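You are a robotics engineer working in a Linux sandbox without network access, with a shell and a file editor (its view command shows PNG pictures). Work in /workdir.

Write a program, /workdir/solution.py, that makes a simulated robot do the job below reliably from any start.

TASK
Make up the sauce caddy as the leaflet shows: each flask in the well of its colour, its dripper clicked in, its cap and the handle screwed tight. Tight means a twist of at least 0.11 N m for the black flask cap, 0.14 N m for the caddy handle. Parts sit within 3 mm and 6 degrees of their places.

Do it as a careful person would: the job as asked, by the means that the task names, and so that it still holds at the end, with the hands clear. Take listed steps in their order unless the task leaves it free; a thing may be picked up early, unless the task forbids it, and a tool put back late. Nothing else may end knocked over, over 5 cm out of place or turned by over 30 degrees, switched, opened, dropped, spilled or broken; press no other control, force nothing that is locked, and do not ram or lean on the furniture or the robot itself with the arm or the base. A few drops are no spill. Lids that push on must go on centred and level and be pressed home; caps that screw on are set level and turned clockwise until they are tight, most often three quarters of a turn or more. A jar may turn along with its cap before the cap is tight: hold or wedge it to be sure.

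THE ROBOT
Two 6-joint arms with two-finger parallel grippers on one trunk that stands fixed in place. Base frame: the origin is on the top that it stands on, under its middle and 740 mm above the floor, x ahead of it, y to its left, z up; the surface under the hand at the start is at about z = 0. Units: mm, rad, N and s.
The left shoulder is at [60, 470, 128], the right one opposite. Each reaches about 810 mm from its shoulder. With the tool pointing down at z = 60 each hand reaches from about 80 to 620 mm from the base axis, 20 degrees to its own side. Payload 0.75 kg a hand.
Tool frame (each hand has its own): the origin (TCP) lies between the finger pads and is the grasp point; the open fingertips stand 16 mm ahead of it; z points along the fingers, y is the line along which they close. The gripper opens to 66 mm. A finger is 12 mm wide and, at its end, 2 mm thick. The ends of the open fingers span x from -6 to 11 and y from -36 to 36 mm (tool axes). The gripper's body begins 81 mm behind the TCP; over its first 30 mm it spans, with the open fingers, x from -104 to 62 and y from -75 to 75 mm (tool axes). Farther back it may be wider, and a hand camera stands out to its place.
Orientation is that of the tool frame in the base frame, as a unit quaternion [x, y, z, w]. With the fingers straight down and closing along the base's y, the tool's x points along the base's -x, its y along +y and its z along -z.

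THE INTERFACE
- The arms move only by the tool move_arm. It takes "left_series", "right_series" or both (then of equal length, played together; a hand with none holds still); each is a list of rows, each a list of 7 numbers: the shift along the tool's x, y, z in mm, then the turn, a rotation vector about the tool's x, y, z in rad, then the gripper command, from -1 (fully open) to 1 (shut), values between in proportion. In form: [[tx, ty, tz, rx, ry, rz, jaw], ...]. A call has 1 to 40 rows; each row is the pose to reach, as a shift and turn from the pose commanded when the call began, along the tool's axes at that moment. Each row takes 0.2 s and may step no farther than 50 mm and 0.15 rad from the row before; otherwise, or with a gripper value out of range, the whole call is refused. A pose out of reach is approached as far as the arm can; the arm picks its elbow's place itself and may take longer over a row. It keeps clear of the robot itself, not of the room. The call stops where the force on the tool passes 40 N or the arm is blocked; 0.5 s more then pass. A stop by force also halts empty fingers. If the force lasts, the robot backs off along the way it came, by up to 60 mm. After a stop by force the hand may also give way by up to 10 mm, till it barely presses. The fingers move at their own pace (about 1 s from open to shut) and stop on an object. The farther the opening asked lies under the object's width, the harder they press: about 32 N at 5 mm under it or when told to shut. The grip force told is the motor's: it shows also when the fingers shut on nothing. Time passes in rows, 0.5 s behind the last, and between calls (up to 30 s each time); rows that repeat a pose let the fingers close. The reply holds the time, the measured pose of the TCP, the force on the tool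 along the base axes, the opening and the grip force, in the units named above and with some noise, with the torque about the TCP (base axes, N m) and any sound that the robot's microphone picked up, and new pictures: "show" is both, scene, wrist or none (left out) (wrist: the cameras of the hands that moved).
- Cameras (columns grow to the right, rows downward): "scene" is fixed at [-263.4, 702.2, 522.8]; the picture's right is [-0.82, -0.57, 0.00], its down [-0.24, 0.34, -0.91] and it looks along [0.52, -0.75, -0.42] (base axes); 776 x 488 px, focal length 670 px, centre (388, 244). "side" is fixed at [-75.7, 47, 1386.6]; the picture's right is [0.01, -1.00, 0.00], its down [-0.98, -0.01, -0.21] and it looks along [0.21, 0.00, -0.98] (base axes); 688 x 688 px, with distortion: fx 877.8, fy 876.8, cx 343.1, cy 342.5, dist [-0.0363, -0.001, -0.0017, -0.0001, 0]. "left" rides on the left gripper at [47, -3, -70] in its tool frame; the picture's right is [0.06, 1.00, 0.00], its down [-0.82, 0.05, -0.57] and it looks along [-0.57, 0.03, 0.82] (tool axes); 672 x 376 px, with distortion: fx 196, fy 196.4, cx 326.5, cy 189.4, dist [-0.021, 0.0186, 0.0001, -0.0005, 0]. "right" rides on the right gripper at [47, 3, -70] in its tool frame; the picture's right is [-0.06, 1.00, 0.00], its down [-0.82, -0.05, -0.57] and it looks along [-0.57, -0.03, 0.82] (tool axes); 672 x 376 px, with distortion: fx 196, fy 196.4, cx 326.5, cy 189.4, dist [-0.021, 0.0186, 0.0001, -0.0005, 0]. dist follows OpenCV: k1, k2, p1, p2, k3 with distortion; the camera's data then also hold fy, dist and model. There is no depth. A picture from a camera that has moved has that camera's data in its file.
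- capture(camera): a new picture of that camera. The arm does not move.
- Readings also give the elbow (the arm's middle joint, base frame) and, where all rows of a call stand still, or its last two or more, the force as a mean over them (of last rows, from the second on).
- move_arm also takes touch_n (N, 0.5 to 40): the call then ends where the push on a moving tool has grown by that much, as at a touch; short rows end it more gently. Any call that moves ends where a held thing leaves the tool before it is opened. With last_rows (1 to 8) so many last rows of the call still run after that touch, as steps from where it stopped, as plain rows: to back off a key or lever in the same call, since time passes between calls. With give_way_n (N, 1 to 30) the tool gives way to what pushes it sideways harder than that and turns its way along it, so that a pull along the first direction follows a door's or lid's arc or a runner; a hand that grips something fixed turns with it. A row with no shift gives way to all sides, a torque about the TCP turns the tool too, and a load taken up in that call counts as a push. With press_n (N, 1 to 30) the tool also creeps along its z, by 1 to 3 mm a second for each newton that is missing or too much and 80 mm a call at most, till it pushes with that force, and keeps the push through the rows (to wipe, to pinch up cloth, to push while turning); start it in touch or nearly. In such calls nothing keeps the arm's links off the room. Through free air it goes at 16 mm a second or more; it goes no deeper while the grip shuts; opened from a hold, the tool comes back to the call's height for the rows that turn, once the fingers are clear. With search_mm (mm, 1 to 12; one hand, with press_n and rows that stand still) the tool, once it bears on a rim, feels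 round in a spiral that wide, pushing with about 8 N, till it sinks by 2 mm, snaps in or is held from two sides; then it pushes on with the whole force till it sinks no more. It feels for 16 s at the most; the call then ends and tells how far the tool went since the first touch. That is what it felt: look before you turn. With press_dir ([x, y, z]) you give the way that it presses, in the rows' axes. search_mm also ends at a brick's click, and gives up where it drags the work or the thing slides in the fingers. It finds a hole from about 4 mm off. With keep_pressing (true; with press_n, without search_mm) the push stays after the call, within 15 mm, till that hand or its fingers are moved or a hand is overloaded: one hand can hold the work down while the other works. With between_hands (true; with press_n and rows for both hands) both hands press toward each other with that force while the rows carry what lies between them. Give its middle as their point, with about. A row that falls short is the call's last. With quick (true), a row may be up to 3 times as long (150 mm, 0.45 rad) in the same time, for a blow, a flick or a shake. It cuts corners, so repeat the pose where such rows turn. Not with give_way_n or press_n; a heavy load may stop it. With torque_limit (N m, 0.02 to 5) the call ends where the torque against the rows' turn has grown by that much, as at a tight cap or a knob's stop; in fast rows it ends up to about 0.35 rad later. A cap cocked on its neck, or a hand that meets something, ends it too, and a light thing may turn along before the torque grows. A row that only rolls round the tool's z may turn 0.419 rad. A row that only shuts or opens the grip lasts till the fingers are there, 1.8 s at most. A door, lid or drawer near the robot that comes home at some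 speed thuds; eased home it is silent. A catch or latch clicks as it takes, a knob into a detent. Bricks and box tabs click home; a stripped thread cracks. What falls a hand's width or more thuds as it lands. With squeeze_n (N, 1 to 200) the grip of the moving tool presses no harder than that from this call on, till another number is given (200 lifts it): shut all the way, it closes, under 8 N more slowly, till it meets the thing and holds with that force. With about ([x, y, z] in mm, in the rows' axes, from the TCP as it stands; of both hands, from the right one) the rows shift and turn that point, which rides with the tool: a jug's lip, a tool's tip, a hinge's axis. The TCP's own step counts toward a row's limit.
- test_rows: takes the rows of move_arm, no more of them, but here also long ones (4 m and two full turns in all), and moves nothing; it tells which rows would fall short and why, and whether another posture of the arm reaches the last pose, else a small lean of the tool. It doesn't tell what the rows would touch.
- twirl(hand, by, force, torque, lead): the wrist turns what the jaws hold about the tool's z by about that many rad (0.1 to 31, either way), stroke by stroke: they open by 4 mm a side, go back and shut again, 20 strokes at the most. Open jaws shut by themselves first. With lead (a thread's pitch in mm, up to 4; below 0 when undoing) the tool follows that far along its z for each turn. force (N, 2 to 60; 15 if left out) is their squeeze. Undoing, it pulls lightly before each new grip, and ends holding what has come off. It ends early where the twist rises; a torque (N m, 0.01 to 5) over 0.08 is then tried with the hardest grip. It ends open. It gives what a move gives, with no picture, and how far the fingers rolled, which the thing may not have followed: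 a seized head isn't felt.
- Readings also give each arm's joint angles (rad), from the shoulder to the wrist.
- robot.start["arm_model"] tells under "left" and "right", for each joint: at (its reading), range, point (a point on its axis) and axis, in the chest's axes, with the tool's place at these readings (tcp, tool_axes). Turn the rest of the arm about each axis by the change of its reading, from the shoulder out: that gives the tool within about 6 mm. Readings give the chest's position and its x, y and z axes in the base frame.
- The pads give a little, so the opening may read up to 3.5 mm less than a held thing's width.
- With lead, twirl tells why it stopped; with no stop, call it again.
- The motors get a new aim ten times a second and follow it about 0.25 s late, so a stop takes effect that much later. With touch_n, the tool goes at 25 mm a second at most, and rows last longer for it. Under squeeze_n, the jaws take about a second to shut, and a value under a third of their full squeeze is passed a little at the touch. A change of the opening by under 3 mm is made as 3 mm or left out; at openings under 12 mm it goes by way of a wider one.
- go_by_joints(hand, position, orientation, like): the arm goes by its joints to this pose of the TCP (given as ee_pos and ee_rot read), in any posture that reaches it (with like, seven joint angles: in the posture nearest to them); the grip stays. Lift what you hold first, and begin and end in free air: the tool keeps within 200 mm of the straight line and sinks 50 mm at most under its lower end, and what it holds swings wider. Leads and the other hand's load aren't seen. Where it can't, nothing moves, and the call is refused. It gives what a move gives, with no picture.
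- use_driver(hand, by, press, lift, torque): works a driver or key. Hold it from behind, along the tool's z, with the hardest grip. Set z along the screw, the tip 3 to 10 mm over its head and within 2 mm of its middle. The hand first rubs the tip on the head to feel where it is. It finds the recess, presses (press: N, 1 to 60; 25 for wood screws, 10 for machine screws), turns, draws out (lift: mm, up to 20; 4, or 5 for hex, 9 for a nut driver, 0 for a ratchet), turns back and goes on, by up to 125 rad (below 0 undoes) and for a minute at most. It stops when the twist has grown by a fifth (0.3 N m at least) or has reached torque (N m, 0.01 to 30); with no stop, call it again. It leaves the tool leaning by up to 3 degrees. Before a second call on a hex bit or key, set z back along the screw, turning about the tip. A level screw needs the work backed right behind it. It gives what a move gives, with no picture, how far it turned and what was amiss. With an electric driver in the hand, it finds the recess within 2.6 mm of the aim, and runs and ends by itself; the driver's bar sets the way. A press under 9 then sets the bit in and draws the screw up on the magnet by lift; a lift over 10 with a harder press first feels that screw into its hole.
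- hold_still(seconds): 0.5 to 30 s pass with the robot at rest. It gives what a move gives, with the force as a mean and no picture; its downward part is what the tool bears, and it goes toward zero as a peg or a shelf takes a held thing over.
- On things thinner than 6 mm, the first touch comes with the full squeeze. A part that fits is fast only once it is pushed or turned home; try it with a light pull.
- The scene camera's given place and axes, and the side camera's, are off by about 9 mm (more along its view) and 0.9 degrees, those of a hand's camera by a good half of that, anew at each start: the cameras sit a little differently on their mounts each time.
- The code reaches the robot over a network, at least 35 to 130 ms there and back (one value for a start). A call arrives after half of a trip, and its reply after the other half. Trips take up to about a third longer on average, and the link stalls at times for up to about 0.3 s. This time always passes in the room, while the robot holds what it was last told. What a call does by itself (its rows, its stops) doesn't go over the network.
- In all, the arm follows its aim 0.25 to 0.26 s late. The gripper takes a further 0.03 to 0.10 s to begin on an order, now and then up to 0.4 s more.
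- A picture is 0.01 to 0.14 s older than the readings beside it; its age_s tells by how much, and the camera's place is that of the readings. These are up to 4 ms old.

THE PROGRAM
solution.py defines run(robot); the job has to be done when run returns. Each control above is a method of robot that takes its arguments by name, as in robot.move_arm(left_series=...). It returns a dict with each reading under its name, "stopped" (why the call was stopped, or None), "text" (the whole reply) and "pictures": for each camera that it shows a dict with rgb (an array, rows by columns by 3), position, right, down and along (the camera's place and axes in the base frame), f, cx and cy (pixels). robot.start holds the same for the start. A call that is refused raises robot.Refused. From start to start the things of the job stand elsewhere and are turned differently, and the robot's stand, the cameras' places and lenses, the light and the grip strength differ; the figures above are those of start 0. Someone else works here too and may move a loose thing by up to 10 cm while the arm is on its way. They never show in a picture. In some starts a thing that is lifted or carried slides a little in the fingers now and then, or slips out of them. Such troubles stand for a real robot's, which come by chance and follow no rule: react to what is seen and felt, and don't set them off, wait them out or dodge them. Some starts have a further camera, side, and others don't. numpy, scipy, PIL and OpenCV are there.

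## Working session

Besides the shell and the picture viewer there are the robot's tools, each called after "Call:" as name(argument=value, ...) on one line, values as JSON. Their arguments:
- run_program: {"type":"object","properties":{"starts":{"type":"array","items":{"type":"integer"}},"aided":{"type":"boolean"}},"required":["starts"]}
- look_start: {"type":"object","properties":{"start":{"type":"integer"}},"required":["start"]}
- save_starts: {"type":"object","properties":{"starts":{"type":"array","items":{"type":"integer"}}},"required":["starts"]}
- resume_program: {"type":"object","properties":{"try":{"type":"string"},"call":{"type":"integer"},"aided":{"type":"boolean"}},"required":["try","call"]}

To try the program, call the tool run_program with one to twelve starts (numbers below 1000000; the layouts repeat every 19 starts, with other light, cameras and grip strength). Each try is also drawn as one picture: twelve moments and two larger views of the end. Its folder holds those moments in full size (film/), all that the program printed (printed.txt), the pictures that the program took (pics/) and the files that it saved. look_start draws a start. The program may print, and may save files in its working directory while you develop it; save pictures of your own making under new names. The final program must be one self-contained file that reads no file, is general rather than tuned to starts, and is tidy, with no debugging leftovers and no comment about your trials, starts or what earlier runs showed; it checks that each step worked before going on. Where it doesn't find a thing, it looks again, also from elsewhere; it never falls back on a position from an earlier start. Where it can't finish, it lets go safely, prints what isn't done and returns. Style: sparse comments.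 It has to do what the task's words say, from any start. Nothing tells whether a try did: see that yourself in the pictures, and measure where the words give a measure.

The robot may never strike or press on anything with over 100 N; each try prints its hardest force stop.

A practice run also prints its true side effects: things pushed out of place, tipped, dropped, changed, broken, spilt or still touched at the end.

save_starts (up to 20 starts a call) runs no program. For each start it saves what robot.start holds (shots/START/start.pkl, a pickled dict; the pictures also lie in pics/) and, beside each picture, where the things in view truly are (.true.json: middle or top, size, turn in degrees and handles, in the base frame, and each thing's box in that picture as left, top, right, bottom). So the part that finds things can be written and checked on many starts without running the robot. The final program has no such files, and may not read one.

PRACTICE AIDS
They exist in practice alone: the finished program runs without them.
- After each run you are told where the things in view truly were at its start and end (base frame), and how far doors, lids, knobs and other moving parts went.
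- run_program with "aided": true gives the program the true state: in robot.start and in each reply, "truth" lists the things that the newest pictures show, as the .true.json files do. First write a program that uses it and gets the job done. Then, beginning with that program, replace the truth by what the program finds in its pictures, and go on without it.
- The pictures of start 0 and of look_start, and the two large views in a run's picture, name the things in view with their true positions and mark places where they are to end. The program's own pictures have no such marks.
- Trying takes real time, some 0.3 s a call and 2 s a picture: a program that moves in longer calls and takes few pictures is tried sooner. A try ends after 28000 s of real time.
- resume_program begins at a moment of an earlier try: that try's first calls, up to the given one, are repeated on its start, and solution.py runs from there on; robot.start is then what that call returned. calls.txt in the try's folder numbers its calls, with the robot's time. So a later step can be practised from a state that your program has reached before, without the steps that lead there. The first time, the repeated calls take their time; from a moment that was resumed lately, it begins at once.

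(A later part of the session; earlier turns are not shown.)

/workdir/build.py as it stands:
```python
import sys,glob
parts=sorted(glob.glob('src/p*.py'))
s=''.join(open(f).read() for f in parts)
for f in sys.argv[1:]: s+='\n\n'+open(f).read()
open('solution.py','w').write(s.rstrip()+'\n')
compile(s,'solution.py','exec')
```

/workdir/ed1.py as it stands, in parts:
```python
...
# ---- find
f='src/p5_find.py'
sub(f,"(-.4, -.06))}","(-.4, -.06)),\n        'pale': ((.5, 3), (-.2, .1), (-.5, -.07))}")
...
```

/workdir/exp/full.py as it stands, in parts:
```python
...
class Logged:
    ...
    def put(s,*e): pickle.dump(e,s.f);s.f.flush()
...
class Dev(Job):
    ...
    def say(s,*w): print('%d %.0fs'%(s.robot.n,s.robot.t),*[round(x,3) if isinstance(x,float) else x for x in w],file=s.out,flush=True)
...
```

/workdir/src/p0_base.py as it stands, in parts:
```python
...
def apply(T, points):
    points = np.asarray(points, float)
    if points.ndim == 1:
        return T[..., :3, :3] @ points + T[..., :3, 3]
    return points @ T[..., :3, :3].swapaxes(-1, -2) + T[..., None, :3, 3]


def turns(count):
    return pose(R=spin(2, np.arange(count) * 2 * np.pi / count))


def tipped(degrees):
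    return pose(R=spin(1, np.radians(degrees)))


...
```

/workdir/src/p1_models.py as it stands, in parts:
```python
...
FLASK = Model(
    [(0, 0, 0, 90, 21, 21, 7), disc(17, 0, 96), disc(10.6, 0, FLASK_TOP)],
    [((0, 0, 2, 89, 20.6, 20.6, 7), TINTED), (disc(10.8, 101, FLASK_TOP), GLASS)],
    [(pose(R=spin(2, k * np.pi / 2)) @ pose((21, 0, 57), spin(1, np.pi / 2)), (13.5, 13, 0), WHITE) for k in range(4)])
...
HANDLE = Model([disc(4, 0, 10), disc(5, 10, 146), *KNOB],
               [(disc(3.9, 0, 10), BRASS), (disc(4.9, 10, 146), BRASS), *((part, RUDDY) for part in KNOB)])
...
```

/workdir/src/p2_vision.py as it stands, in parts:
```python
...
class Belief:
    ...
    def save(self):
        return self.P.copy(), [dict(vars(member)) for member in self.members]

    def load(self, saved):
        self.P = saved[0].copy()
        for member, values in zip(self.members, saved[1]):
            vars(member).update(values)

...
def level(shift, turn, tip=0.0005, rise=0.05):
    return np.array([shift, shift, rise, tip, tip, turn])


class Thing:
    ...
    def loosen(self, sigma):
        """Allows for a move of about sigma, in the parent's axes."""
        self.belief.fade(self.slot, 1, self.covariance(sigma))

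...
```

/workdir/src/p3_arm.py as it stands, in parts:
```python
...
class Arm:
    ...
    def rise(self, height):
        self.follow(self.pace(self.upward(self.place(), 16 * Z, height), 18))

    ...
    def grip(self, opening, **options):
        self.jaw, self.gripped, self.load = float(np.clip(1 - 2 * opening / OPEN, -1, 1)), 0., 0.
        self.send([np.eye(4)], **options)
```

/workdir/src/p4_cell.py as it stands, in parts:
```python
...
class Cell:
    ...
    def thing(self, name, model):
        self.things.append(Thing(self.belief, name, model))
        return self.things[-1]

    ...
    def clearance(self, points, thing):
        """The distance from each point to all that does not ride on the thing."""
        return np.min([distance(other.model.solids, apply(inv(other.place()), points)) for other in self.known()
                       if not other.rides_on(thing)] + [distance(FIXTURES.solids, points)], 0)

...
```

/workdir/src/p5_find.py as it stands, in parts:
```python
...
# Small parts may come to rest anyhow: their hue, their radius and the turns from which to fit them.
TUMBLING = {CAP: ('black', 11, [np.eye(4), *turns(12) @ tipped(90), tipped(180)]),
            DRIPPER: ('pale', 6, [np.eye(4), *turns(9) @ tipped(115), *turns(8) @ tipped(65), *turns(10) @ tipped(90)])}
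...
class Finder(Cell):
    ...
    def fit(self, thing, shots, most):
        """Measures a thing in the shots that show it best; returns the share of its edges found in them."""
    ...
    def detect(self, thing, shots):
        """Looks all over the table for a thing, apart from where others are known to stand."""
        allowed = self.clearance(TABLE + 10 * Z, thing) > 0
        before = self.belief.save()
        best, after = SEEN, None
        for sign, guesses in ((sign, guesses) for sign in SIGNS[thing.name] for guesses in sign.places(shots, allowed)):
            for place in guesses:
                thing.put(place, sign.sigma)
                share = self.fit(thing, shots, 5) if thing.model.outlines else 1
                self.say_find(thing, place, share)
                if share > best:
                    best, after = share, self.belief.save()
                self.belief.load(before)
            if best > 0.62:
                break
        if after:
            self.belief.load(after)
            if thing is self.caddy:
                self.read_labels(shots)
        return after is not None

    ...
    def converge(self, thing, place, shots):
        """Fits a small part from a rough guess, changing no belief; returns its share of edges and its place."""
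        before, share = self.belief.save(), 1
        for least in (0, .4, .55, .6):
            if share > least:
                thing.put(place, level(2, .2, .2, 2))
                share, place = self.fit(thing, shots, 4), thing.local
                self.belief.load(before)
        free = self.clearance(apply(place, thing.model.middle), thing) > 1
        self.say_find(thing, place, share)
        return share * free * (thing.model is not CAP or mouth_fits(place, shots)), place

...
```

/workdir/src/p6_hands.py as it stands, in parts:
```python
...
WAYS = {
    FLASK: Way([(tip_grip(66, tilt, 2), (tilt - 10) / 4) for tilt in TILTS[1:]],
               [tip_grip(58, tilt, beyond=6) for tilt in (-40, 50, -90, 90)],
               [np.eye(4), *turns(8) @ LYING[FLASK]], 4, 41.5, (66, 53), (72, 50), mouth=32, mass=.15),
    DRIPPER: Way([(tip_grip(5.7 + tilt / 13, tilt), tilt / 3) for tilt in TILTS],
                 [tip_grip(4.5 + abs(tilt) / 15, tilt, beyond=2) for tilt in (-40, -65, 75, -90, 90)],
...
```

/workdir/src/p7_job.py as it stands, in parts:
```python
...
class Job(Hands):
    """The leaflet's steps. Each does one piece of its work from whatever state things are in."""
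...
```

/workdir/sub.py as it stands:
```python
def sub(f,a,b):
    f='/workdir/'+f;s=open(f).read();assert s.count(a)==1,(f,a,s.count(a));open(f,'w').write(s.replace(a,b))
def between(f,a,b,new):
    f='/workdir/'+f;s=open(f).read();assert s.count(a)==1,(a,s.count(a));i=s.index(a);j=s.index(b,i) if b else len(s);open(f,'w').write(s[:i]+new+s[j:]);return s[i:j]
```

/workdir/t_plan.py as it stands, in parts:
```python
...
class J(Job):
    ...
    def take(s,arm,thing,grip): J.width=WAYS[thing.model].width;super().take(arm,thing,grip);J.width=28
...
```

View /tmp/m.png

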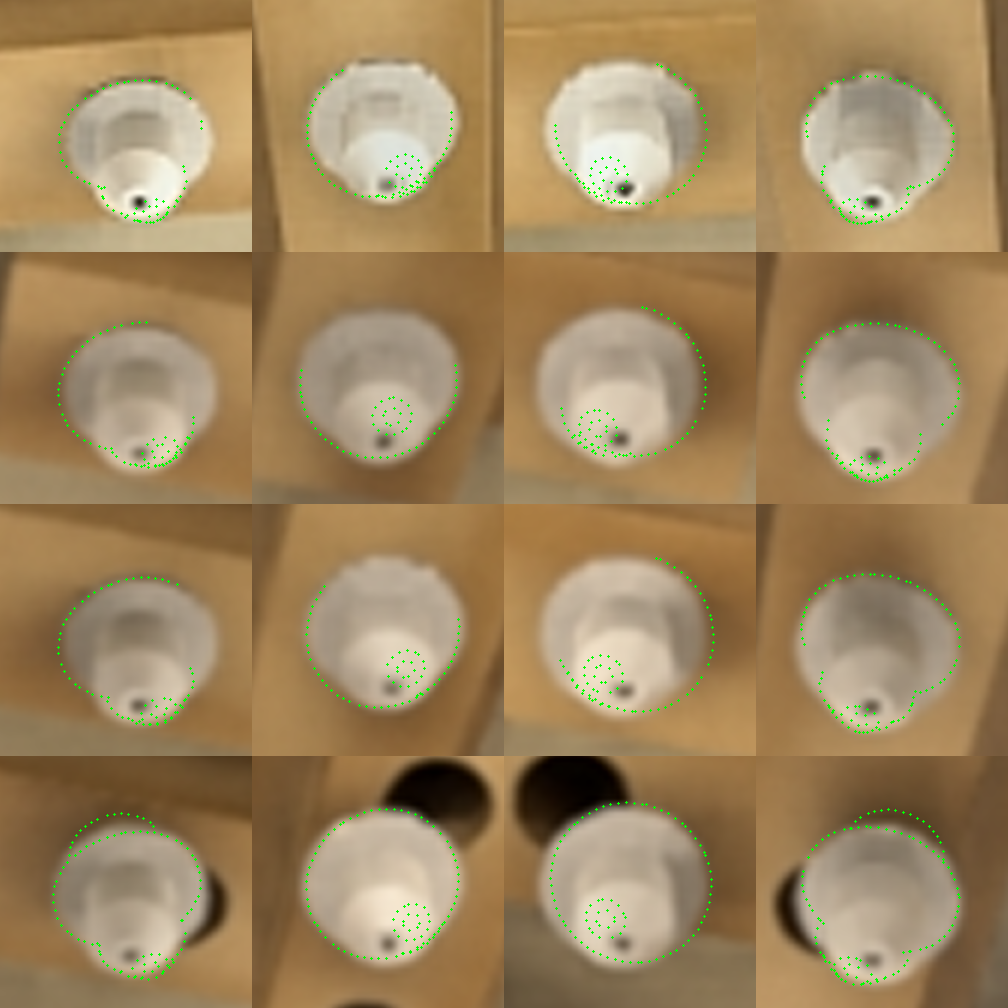

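```bash
cd /workdir && python - <<'E'
from sub import *
between('src/p5_find.py',"        before, share = self.belief.save(), 1","        free = self.clearance(apply(place",'''        before = self.belief.save()
        thing.put(place, level(2, .2, .05, 2))
        share = self.fit(thing, shots, 4)
        if share > .4:
            thing.loosen(level(.4, .04, .04, .4))
            self.fit(thing, shots, 4)
            share = self.fit(thing, shots, 4)
        place = thing.local
        self.belief.load(before)
''')
sub('src/p5_find.py','*turns(12) @ tipped(90), tipped(180)]','*turns(10) @ tipped(90), *turns(8) @ tipped(55), *turns(8) @ tipped(125), tipped(180)]')
E
python build.py exp/full.py; export OMP_NUM_THREADS=1 OPENBLAS_NUM_THREADS=1; time python t_search.py | cut -c1-130 | tail -24 | sed 's/\[[^(]*(array//'
```

```text
black 0 ([-3.84, -1.4 ,  0.81]), 0) [48.51 91.09 94.31]
black 180 ([-2.8 , -0.8 , -0.68]), 179) [51.41 82.6  86.8 ]
black 88 ([-4.89, -0.9 ,  0.3 ]), 87) [84.98 90.9  91.4 ]
black 180 ([-3.52, -1.61,  1.16]), 179) [48.67 85.43 90.75]
black 126 ([-6.32, -0.09, -0.09]), 125) [79.   80.48 92.34]
black 88 ([-7.1 , -0.48, -0.27]), 88) [85.34 92.29 92.69]
black 0 ([-7.1 , -0.89,  0.28]), 0) [47.12 92.06 95.  ]
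black 0 ([-6.65, -1.21,  0.5 ]), 0) [42.8  93.67 96.14]
black 0 ([-4.01, -2.7 ,  0.59]), 0) [45.   92.24 94.82]
black 88 ([-4.86, -3.06, -0.15]), 87) [92.59 93.46 93.48]
black 0 ([-4.24, -3.47,  0.08]), 0) [48.73 84.93 92.11]
black 0 ([-4.23, -4.13,  0.69]), 0) [47.61 92.69 94.9 ]
white 115 ([-2.96, -2.03, -1.18]), 116) [84.35 85.66 86.32]
white 115 ([-3.96, -0.87, -0.65]), 116) [78.23 78.36 78.56]
white 115 ([-3.51, -0.34, -0.67]), 114) [66.34 75.77 81.64]
white 0 ([-4.1 , -1.09, -0.68]), 0) [74.62 75.42 90.12]
white 0 ([-6.42,  0.5 , -0.61]), 0) [72.05 75.62 89.1 ]
white 0 ([-6.84,  0.31, -0.64]), 0) [72.1  73.75 89.5 ]
white 115 ([-6.32,  0.68, -0.95]), 114) [76.65 77.   79.94]
white 0 ([-6.59, -0.34, -0.57]), 0) [70.49 72.28 89.62]
white 0 ([-3.5 , -2.16, -1.02]), 0) [73.66 74.03 90.32]
white 90 ([-3.77, -2.49, -1.04]), 89) [78.09 78.27 78.44]
white 115 ([-3.9 , -3.13, -0.01]), 114) [76.72 78.03 78.97]
white 115 ([-3.52, -3.45, -0.69]), 116) [75.85 76.08 76.6 ]
real	4m2.504s
user	4m2.241s
sys	0m1.428s
```

```bash
cd /workdir && cat > exp/fumble.py <<'E'
MAX_TROUBLES=16
def _take(c,arm,thing,grip):
    Job.take(c,arm,thing,grip)
    if not hasattr(c,'rng'):
        c.rng=np.random.default_rng(int(abs(c.caddy.local[0,3])));c.todo={m:c.rng.integers(4) if m is not HANDLE else c.rng.integers(2)*9 for m in WAYS}
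    c.todo[thing.model]-=1
    if c.todo[thing.model]==-1:
        h=c.rng.choice([30,70,110]) if thing.model is not FLASK else 25;arm.rise(h);g=arm.gripped
        arm.grip(g+8);c.robot.hold_still(seconds=2);arm.grip(0);arm.gripped=g;c.say('FUMBLE',thing.name,h);arm.rise(3)
Dev.take=_take
E
python build.py exp/full.py exp/fumble.py; rm -f runs/031_start{60,67,71,73,74}/log.pk
```

```text
(no output)
```

Call:
run_program(starts=[75,81,84,86,88,93], aided=true)

```text
start 75: the program ran to its end; ended at 1127 s after 547 calls; force stops 0; side effects: none; picture: runs/036_start75/film.png
truly, at the start (base frame, mm): sauce caddy middle [297.0, 59.0, 20.0], turned -8.0 degrees; red sauce flask middle [245.0, 412.0, 62.0], turned -86.0 degrees; yellow sauce flask middle [209.0, 249.0, 62.0], turned -72.0 degrees; green sauce flask middle [320.0, 262.0, 62.0], turned -179.0 degrees; brown sauce flask middle [386.0, 385.0, 62.0], turned 145.0 degrees; white dripper middle [393.0, -63.0, 34.0], turned -95.0 degrees; black flask cap middle [334.0, -298.0, 16.0], turned 180.0 degrees; white dripper middle [389.0, -105.0, 34.0], turned -95.0 degrees; black flask cap middle [255.0, -146.0, 16.0], turned -81.0 degrees; white dripper middle [386.0, -146.0, 34.0], turned -95.0 degrees; black flask cap middle [520.0, -189.0, 16.0], turned -178.0 degrees; white dripper middle [382.0, -188.0, 34.0], turned -95.0 degrees; black flask cap middle [274.0, -308.0, 16.0], turned 99.0 degrees; caddy handle middle [126.0, -172.0, 10.0], turned 102.0 degrees; dripper holder middle [386.0, -146.0, 15.0], turned -95.0 degrees; leaflet middle [645.0, 107.0, 133.0], turned -101.0 degrees
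truly, at the end (base frame, mm): sauce caddy middle [297.0, 59.0, 20.0], turned -8.0 degrees; red sauce flask middle [265.0, 101.0, 70.0], turned 172.0 degrees; yellow sauce flask middle [339.0, 90.0, 70.0], turned -8.0 degrees; green sauce flask middle [247.0, 325.0, 27.0], turned -132.0 degrees; brown sauce flask middle [329.0, 17.0, 70.0], turned 82.0 degrees; white dripper middle [393.0, -63.0, 34.0], turned -95.0 degrees; black flask cap middle [334.0, -298.0, 16.0], turned 180.0 degrees; white dripper middle [389.0, -105.0, 34.0], turned -95.0 degrees; black flask cap middle [255.0, -146.0, 16.0], turned -81.0 degrees; white dripper middle [386.0, -146.0, 34.0], turned -95.0 degrees; black flask cap middle [520.0, -189.0, 16.0], turned -178.0 degrees; white dripper middle [382.0, -188.0, 34.0], turned -95.0 degrees; black flask cap middle [274.0, -308.0, 16.0], turned 99.0 degrees; caddy handle middle [126.0, -172.0, 10.0], turned 102.0 degrees; dripper holder middle [386.0, -146.0, 15.0], turned -95.0 degrees
49 something has slipped out of the left hand
155 the green flask is not where it was
207 the green flask cannot be found
212 the green flask is not where it was
269 the green flask is not where it was
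296 the green flask is not where it was
323 the green flask is not where it was
380 the green flask is not where it was
437 the green flask is not where it was
489 the green flask cannot be found
494 the green flask is not where it was
546 the green flask cannot be found
missing ['green flask', 'dripper', 'dripper', 'dripper', 'dripper', 'cap', 'cap', 'cap', 'cap', 'handle']
cpu 208 calls 547

start 81: the program ran to its end; ended at 1190 s after 544 calls; force stops 0; side effects: none; picture: runs/036_start81/film.png
truly, at the start (base frame, mm): sauce caddy middle [327.0, -83.0, 20.0], turned 170.0 degrees; red sauce flask middle [110.0, -55.0, 62.0], turned -175.0 degrees; yellow sauce flask middle [359.0, 178.0, 62.0], turned 87.0 degrees; green sauce flask middle [216.0, 62.0, 62.0], turned -119.0 degrees; brown sauce flask middle [84.0, 64.0, 62.0], turned 32.0 degrees; white dripper middle [274.0, -218.0, 34.0], turned -66.0 degrees; black flask cap middle [177.0, -110.0, 16.0], turned 166.0 degrees; white dripper middle [291.0, -256.0, 34.0], turned -66.0 degrees; black flask cap middle [190.0, -185.0, 16.0], turned -12.0 degrees; white dripper middle [307.0, -295.0, 34.0], turned -66.0 degrees; black flask cap middle [163.0, -277.0, 16.0], turned 15.0 degrees; white dripper middle [324.0, -333.0, 34.0], turned -66.0 degrees; black flask cap middle [447.0, -331.0, 16.0], turned 33.0 degrees; caddy handle middle [261.0, -459.0, 10.0], turned 35.0 degrees; dripper holder middle [307.0, -295.0, 15.0], turned -66.0 degrees
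truly, at the end (base frame, mm): sauce caddy middle [327.0, -83.0, 20.0], turned 169.0 degrees; red sauce flask middle [356.0, -127.0, 70.0], turned -11.0 degrees; yellow sauce flask middle [284.0, -113.0, 70.0], turned -11.0 degrees; green sauce flask middle [371.0, -53.0, 70.0], turned -101.0 degrees; brown sauce flask middle [298.0, -41.0, 70.0], turned 80.0 degrees; white dripper middle [356.0, -127.0, 136.0], turned -10.0 degrees; black flask cap middle [177.0, -110.0, 16.0], turned 166.0 degrees; white dripper middle [298.0, -41.0, 136.0], turned -43.0 degrees; black flask cap middle [190.0, -185.0, 16.0], turned -12.0 degrees; white dripper middle [457.0, -277.0, 9.0], turned -13.0 degrees; black flask cap middle [163.0, -277.0, 16.0], turned 15.0 degrees; white dripper middle [284.0, -113.0, 136.0], turned -25.0 degrees; black flask cap middle [447.0, -331.0, 16.0], turned 33.0 degrees; caddy handle middle [261.0, -459.0, 10.0], turned 35.0 degrees; dripper holder middle [305.0, -298.0, 15.0], turned -66.0 degrees
100 something has slipped out of the right hand
205 something has slipped out of the right hand
359 the dripper is out of reach
382 the dripper is out of reach
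405 the dripper is out of reach
428 the dripper is out of reach
451 the dripper is out of reach
474 the dripper is out of reach
497 the dripper is out of reach
520 the dripper is out of reach
missing ['dripper', 'cap', 'cap', 'cap', 'cap', 'handle']
cpu 254 calls 544

start 84: the program ran to its end; ended at 1247 s after 650 calls; force stops 0; side effects: flask cap is still touched; picture: runs/036_start84/film.png
truly, at the start (base frame, mm): sauce caddy middle [314.0, -30.0, 20.0], turned -10.0 degrees; red sauce flask middle [233.0, 200.0, 62.0], turned 143.0 degrees; yellow sauce flask middle [283.0, 313.0, 62.0], turned -144.0 degrees; green sauce flask middle [252.0, 97.0, 62.0], turned 74.0 degrees; brown sauce flask middle [77.0, 139.0, 62.0], turned -108.0 degrees; white dripper middle [270.0, -171.0, 34.0], turned -90.0 degrees; black flask cap middle [189.0, -342.0, 16.0], turned -147.0 degrees; white dripper middle [270.0, -213.0, 34.0], turned -90.0 degrees; black flask cap middle [382.0, -246.0, 16.0], turned 13.0 degrees; white dripper middle [270.0, -255.0, 34.0], turned -90.0 degrees; black flask cap middle [187.0, -203.0, 16.0], turned 155.0 degrees; white dripper middle [270.0, -297.0, 34.0], turned -90.0 degrees; black flask cap middle [223.0, -417.0, 16.0], turned -155.0 degrees; caddy handle middle [13.0, -150.0, 10.0], turned -116.0 degrees; dripper holder middle [270.0, -255.0, 15.0], turned -90.0 degrees
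truly, at the end (base frame, mm): sauce caddy middle [314.0, -30.0, 20.0], turned -10.0 degrees; red sauce flask middle [284.0, 13.0, 70.0], turned 80.0 degrees; yellow sauce flask middle [357.0, 1.0, 70.0], turned 169.0 degrees; green sauce flask middle [271.0, -60.0, 70.0], turned 78.0 degrees; brown sauce flask middle [344.0, -73.0, 70.0], turned -102.0 degrees; white dripper middle [284.0, 13.0, 136.0], turned -85.0 degrees; black flask cap middle [344.0, -73.0, 135.0], turned -144.0 degrees; white dripper middle [271.0, -60.0, 136.0], turned -71.0 degrees; black flask cap middle [357.0, 1.0, 135.0], turned 43.0 degrees; white dripper middle [344.0, -73.0, 136.0], turned -87.0 degrees; black flask cap middle [133.0, -107.0, 57.0], turned -179.0 degrees; white dripper middle [357.0, 1.0, 136.0], turned -85.0 degrees; black flask cap middle [271.0, -60.0, 135.0], turned -122.0 degrees; caddy handle middle [13.0, -150.0, 10.0], turned -116.0 degrees; dripper holder middle [268.0, -258.0, 15.0], turned -90.0 degrees; leaflet middle [533.0, 19.0, 133.0], turned -96.0 degrees
46 something has slipped out of the left hand
260 something has slipped out of the right hand
439 something has slipped out of the right hand
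650 no free way for the right arm
650 no free way for the right arm
650 no free way for the right arm
650 no free way for the right arm
650 no free way for the right arm
650 no free way for the right arm
650 no free way for the right arm
650 no free way for the right arm
650 no free way for the right arm
650 no free way for the right arm
650 no free way for the right arm
650 no free way for the right arm
650 no free way for the right arm
650 no free way for the right arm
gave up
cpu 138 calls 650

start 86: the program ran to its end; ended at 1703 s after 840 calls; force stops 0; side effects: none; picture: runs/036_start86/film.png
truly, at the start (base frame, mm): sauce caddy middle [313.0, -7.0, 20.0], turned 165.0 degrees; red sauce flask middle [205.0, 203.0, 62.0], turned 3.0 degrees; yellow sauce flask middle [310.0, 158.0, 62.0], turned -148.0 degrees; green sauce flask middle [-1.0, 170.0, 62.0], turned -41.0 degrees; brown sauce flask middle [120.0, 182.0, 62.0], turned 93.0 degrees; white dripper middle [212.0, -181.0, 34.0], turned -97.0 degrees; black flask cap middle [357.0, -181.0, 16.0], turned -112.0 degrees; white dripper middle [206.0, -222.0, 34.0], turned -97.0 degrees; black flask cap middle [97.0, -332.0, 16.0], turned -10.0 degrees; white dripper middle [201.0, -264.0, 34.0], turned -97.0 degrees; black flask cap middle [179.0, -64.0, 16.0], turned 88.0 degrees; white dripper middle [196.0, -306.0, 34.0], turned -97.0 degrees; black flask cap middle [92.0, -116.0, 16.0], turned -30.0 degrees; caddy handle middle [244.0, -290.0, 10.0], turned -29.0 degrees; dripper holder middle [201.0, -264.0, 15.0], turned -97.0 degrees; leaflet middle [549.0, -119.0, 133.0], turned -91.0 degrees
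truly, at the end (base frame, mm): sauce caddy middle [313.0, -7.0, 20.0], turned 164.0 degrees; red sauce flask middle [339.0, -53.0, 70.0], turned -18.0 degrees; yellow sauce flask middle [268.0, -33.0, 70.0], turned -106.0 degrees; green sauce flask middle [359.0, 18.0, 70.0], turned 162.0 degrees; brown sauce flask middle [287.0, 38.0, 70.0], turned 162.0 degrees; white dripper middle [268.0, -33.0, 136.0], turned -106.0 degrees; black flask cap middle [339.0, -53.0, 135.0], turned -85.0 degrees; white dripper middle [339.0, -53.0, 136.0], turned -103.0 degrees; black flask cap middle [159.0, -242.0, 14.0], turned -19.0 degrees; white dripper middle [287.0, 38.0, 136.0], turned -94.0 degrees; black flask cap middle [287.0, 38.0, 135.0], turned -172.0 degrees; white dripper middle [359.0, 18.0, 136.0], turned -93.0 degrees; black flask cap middle [359.0, 18.0, 135.0], turned 63.0 degrees; caddy handle middle [244.0, -290.0, 10.0], turned -29.0 degrees; dripper holder middle [200.0, -266.0, 15.0], turned -97.0 degrees
71 something has slipped out of the left hand
131 the green flask does not sit right
298 something has slipped out of the right hand
550 something has slipped out of the right hand
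655 the cap is out of reach
678 the cap is out of reach
701 the cap is out of reach
724 the cap is out of reach
747 the cap is out of reach
770 the cap is out of reach
793 the cap is out of reach
816 the cap is out of reach
missing ['cap', 'handle']
cpu 275 calls 840

start 88: the program ran to its end; ended at 765 s after 356 calls; force stops 0; side effects: none; picture: runs/036_start88/film.png
truly, at the start (base frame, mm): sauce caddy middle [309.0, 67.0, 20.0], turned -91.0 degrees; red sauce flask middle [332.0, 231.0, 62.0], turned -22.0 degrees; yellow sauce flask middle [248.0, 183.0, 62.0], turned 6.0 degrees; green sauce flask middle [141.0, 296.0, 62.0], turned -23.0 degrees; brown sauce flask middle [394.0, 325.0, 62.0], turned 133.0 degrees; white dripper middle [370.0, -71.0, 34.0], turned -90.0 degrees; black flask cap middle [174.0, -164.0, 16.0], turned 28.0 degrees; white dripper middle [370.0, -113.0, 34.0], turned -90.0 degrees; black flask cap middle [89.0, -218.0, 16.0], turned -107.0 degrees; white dripper middle [370.0, -155.0, 34.0], turned -90.0 degrees; black flask cap middle [255.0, -233.0, 16.0], turned 17.0 degrees; white dripper middle [370.0, -197.0, 34.0], turned -90.0 degrees; black flask cap middle [353.0, -295.0, 16.0], turned -9.0 degrees; caddy handle middle [463.0, 19.0, 10.0], turned -38.0 degrees; dripper holder middle [370.0, -155.0, 15.0], turned -90.0 degrees; leaflet middle [641.0, -16.0, 133.0], turned -90.0 degrees
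truly, at the end (base frame, mm): sauce caddy middle [309.0, 67.0, 20.0], turned -91.0 degrees; red sauce flask middle [348.0, 103.0, 70.0], turned -91.0 degrees; yellow sauce flask middle [346.0, 30.0, 70.0], turned -1.0 degrees; green sauce flask middle [65.0, 269.0, 27.0], turned -68.0 degrees; brown sauce flask middle [271.0, 32.0, 70.0], turned 89.0 degrees; white dripper middle [370.0, -71.0, 34.0], turned -90.0 degrees; black flask cap middle [174.0, -164.0, 16.0], turned 28.0 degrees; white dripper middle [370.0, -113.0, 34.0], turned -90.0 degrees; black flask cap middle [89.0, -218.0, 16.0], turned -107.0 degrees; white dripper middle [370.0, -155.0, 34.0], turned -90.0 degrees; black flask cap middle [255.0, -233.0, 16.0], turned 17.0 degrees; white dripper middle [370.0, -197.0, 34.0], turned -90.0 degrees; black flask cap middle [353.0, -295.0, 16.0], turned -9.0 degrees; caddy handle middle [463.0, 19.0, 10.0], turned -38.0 degrees; dripper holder middle [370.0, -155.0, 15.0], turned -90.0 degrees
47 something has slipped out of the left hand
144 the green flask is not where it was
171 the green flask is not where it was
198 the green flask is not where it was
225 the green flask is not where it was
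252 the green flask is not where it was
279 the green flask is not where it was
306 the green flask is not where it was
333 the green flask is not where it was
missing ['green flask', 'dripper', 'dripper', 'dripper', 'dripper', 'cap', 'cap', 'cap', 'cap', 'handle']
cpu 116 calls 356

start 93: the program ran to its end; ended at 634 s after 327 calls; force stops 0; side effects: none; picture: runs/036_start93/film.png
truly, at the start (base frame, mm): sauce caddy middle [314.0, 58.0, 20.0], turned -97.0 degrees; red sauce flask middle [171.0, 300.0, 62.0], turned 76.0 degrees; yellow sauce flask middle [461.0, 1.0, 62.0], turned -89.0 degrees; green sauce flask middle [301.0, 373.0, 62.0], turned 60.0 degrees; brown sauce flask middle [172.0, 189.0, 62.0], turned 122.0 degrees; white dripper middle [375.0, -65.0, 34.0], turned -88.0 degrees; black flask cap middle [205.0, -273.0, 16.0], turned 50.0 degrees; white dripper middle [376.0, -107.0, 34.0], turned -88.0 degrees; black flask cap middle [297.0, 224.0, 16.0], turned -178.0 degrees; white dripper middle [378.0, -149.0, 34.0], turned -88.0 degrees; black flask cap middle [164.0, -17.0, 16.0], turned 107.0 degrees; white dripper middle [379.0, -191.0, 34.0], turned -88.0 degrees; black flask cap middle [527.0, -189.0, 16.0], turned -152.0 degrees; caddy handle middle [367.0, -363.0, 10.0], turned -90.0 degrees; dripper holder middle [378.0, -149.0, 15.0], turned -88.0 degrees; leaflet middle [633.0, 203.0, 133.0], turned -83.0 degrees
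truly, at the end (base frame, mm): sauce caddy middle [314.0, 58.0, 20.0], turned -97.0 degrees; red sauce flask middle [355.0, 89.0, 70.0], turned -8.0 degrees; yellow sauce flask middle [422.0, -100.0, 24.0], turned -6.0 degrees; green sauce flask middle [281.0, 98.0, 70.0], turned -7.0 degrees; brown sauce flask middle [273.0, 25.0, 70.0], turned 173.0 degrees; white dripper middle [375.0, -65.0, 34.0], turned -88.0 degrees; black flask cap middle [205.0, -273.0, 16.0], turned 50.0 degrees; white dripper middle [376.0, -107.0, 34.0], turned -88.0 degrees; black flask cap middle [297.0, 224.0, 16.0], turned -178.0 degrees; white dripper middle [378.0, -149.0, 34.0], turned -88.0 degrees; black flask cap middle [164.0, -17.0, 16.0], turned 107.0 degrees; white dripper middle [379.0, -191.0, 34.0], turned -88.0 degrees; black flask cap middle [527.0, -189.0, 16.0], turned -152.0 degrees; caddy handle middle [367.0, -363.0, 10.0], turned -90.0 degrees; dripper holder middle [378.0, -149.0, 15.0], turned -88.0 degrees
45 something has slipped out of the right hand
143 the yellow flask is out of reach
165 the yellow flask is out of reach
188 the yellow flask is out of reach
211 the yellow flask is out of reach
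234 the yellow flask is out of reach
257 the yellow flask is out of reach
280 the yellow flask is out of reach
303 the yellow flask is out of reach
missing ['yellow flask', 'dripper', 'dripper', 'dripper', 'dripper', 'cap', 'cap', 'cap', 'cap', 'handle']
cpu 92 calls 327
```

```bash
cd /workdir && ls && wc -l src/*.py && cat src/p7_job.py
```

```text
body.py
build.py
cal.pkl
calls.py
capb.py
capp.py
capt.py
ckc.py
cl.py
cmds.py
ds.py
ed1.py
ed2.py
exp
explib.py
fr.py
ft.txt
kin.py
logs.py
mont.py
mv.py
pics
plot.py
rck.py
replay.py
runs
see.py
shots
solution.py
src
src_024
src_032
st.py
start0
sub.py
t_cap.py
t_close.py
t_cmp.py
t_cmp0.py
t_core.py
t_dims.py
t_drip.py
t_find.py
t_fing.py
t_fing2.py
t_fit.py
t_fit2.py
t_geo.py
t_geo2.py
t_kin.py
t_plan.py
t_play.py
t_rect.py
t_search.py
t_steps.py
t_stiff.py
t_track.py
t_x.py
tmp.py
tools_list.py
tools_mont.py
tr.py
v
vis0.py
  149 src/p0_base.py
  117 src/p1_models.py
  272 src/p2_vision.py
  194 src/p3_arm.py
  230 src/p4_cell.py
  248 src/p5_find.py
  336 src/p6_hands.py
  165 src/p7_job.py
 1711 total
# ---------------------------------------------------------------- the job

class Job(Hands):
    """The leaflet's steps. Each does one piece of its work from whatever state things are in."""

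    def __init__(self, robot):
        super().__init__(robot)
        self.done = set()

    def seats(self, thing):
        """The (base, seat) pairs that are open to a part."""
        if thing.model is FLASK:
            return [(self.caddy, pose((*WELLS[thing.name.split()[0]], WELL_FLOOR)))]
        if thing.model is HANDLE:
            return [(self.caddy, pose(Z * HANDLE_REST))]
        taken = [other.parent for other in self.known(thing) if other.model is thing.model]
        height = FLASK_TOP if thing.model is DRIPPER else CAP_REST
        return [(flask, pose(Z * height)) for flask in self.flasks.values() if flask not in taken]

    def fetch(self, parts):
        """Takes up one of the parts, the one for the most awkward seat first; returns (arm, part, base, seat)."""
        for part in parts:
            if part.held():
                base, seat = min(self.seats(part), key=lambda option: self.ends(
                    part.parent, part, option[0].place() @ option[1], inv(part.local), 1)[1])
                return part.parent, part, base, seat
        for _ in range(5):
            plans = [[(*self.plan(part, part.place(), base.place() @ seat), part, base, seat)
                      for base, seat in self.seats(part)] for part in parts]
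            costs = np.array([[min(plan[0], 1e3) for plan in row] for row in plans])
            pairs = zip(*linear_sum_assignment(costs ** 2)) if costs.shape[1] > 1 else ((k, 0) for k in range(len(parts)))
            _, arm, grip, part, base, seat = max((plans[i][k] for i, k in pairs), key=lambda plan: plan[0] if plan[1] else -1)
            self.say('fetch', part.name, base.name, _, arm and (arm.name, 180 - np.degrees(lean(grip))))
            if arm:
                self.take(arm, part, grip)
                return arm, part, base, seat
            self.relay(part, base.place() @ seat)
        raise Trouble('there is no grip that gets the %s to its place' % part.name)

    def confirm(self, arm, part, seat, tolerance):
        """Looks whether a part that was let go sits on its seat."""
        part.parent.loosen(level(.5, .005))
        part.loosen(level(0, 0, .01, 2.5))
        self.need(arm, part)
        self.say('confirm', part.name, (part.local - seat)[:3, 3], np.degrees(lean(part.local)))
        if abs(part.local[2, 3] - seat[2, 3]) > tolerance or lean(part.local) > .1:
            raise Trouble('the %s does not sit right' % part.name)

    def place_flask(self, flasks):
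        arm, flask, caddy, seat = self.fetch(flasks)
        goal = self.mate(arm, flask, caddy, seat)
        arm.slide(goal(-2), 8, touching=True)
        self.release(arm, flask, caddy, seat)
        self.confirm(arm, flask, seat, 3)
        flask.put(seat @ pose(R=spin(2, heading(flask.local))), level(.5, .02), caddy)
        self.done.add(flask)

    def click_dripper(self, drippers):
        arm, dripper, flask, seat = self.fetch(drippers)
        self.mate(arm, dripper, flask, seat)
        if not self.press(arm, dripper.local[:3, 3], (6, 12, 18, 23, 28, 33)):
            arm.rise(25)
            raise Trouble('the dripper did not click in')
        self.release(arm, dripper, flask, seat)
        self.done.add(dripper)
        self.confirm(arm, dripper, seat, 3)
        dripper.put(seat, level(.2, 0), flask)

    def screw_cap(self, caps):
        cap = next((cap for cap in caps if cap.rides_on(self.caddy)), None)
        if cap is None:
            arm, cap, flask, seat = self.fetch(caps)
            goal = self.mate(arm, cap, flask, seat)
            arm.slide(goal(-2), 4, touching=True)
            self.release(arm, cap, flask, seat)
            self.confirm(arm, cap, seat, 4)
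        self.screw(cap)
        self.done.add(cap)

    def screw_handle(self, handles):
        handle, = handles
        (caddy, seat), = self.seats(handle)
        if handle.parent is not caddy:
            arm, grip, _ = self.strokes(handle, apply(caddy.place(), seat[:3, 3]))
            if not self.held_by_knob():
                giver = self.other(arm)
                meeting = pose((280, 0, 310), spin(0, -arm.side * np.pi / 4)) @ pose((0, 0, -160))
                if handle.parent is arm:
                    self.tidy_up()
                if not handle.held():
                    if self.plan(handle, handle.place(), meeting, [giver])[0] > 20:
                        self.relay(handle, meeting, [giver])
                    self.take(giver, handle, self.plan(handle, handle.place(), meeting, [giver])[2])
                self.pass_handle(giver, meeting, grip)
            arm = handle.parent
            goal = self.mate(arm, handle, caddy, seat)
            arm.slide(goal(-1), 4, touching=True)
            self.release(arm, handle, caddy, seat)
            handle.loosen(level(0, 0, .03, .5))
            self.confirm(arm, handle, seat, 4)
        self.screw(handle)
        self.done.add(handle)

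    def take_stock(self):
        """After a trouble: frees the hands of what they do not rightly hold, and looks the table over."""
        for arm in self.arms:
            if arm.slipped():
                self.let_go(arm, self.load_of(arm))
            if not self.load_of(arm) and not arm.parked:
                if arm.jaw == 1:
                    arm.grip(max(arm.opening, 12) + 22)
                arm.rise(60)
        self.find_again()

    def let_go(self, arm, part):
        """A part that has slipped rests on what is below it, even if the fingers have caught its top."""
        spot, turn = part.place()[:3, 3] * (1, 1, 0), spin(2, heading(part.place()))
        part.put(pose(spot, turn), level(5, .1))
        self.sought, arm.gripped = part, 0.
        for base, seat in self.seats(part):
            if norm((base.place() @ seat)[:2, 3] - spot[:2]) < 5:
                part.put(seat, level(.5, .02), base)
        if arm.opening > 3:
            arm.slide(above(arm.place(), -4), 4, touching=True)

    def tidy_up(self):
        """Puts down whatever a hand still holds."""
        for arm in self.arms:
            if self.load_of(arm):
                self.set_down(arm, self.load_of(arm), self.free_places(self.load_of(arm), 12))

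    def attempt(self, step, *arguments):
        try:
            step(*arguments)
            return True
        except (Trouble, self.robot.Refused) as trouble:
            print(trouble)
            return False

    def carry_out(self, step, parts):
        """Repeats a step until all its parts are in place; whether that came about."""
        failures = 0
        while failures < 8 and not self.done.issuperset(parts):
            failures = 0 if self.attempt(step, [part for part in parts if part not in self.done]) else failures + 1
            if failures:
                self.attempt(self.take_stock)
            if failures in (2, 4, 6) and not self.attempt(self.tidy_up):
                self.attempt(self.take_stock)
        return self.done.issuperset(parts)

    def work(self):
        """Goes through the steps in order; returns the parts that are not in place."""
        steps = [(self.place_flask, list(self.flasks.values())), (self.click_dripper, self.drippers),
                 (self.screw_cap, self.caps), (self.screw_handle, [self.handle])]
        surveyed = any(self.attempt(self.survey) for _ in range(2))
        if surveyed and not all(self.carry_out(step, parts) for step, parts in steps):
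            self.attempt(self.tidy_up)
        for arm in self.arms:
            self.attempt(self.park, arm)
        return [part.name for _, parts in steps for part in parts if part not in self.done or not part.rides_on(self.caddy)]


def run(robot):
    missing = Job(robot).work()
    print('not done: ' + ', '.join(missing) if missing else 'the caddy is made up')
```

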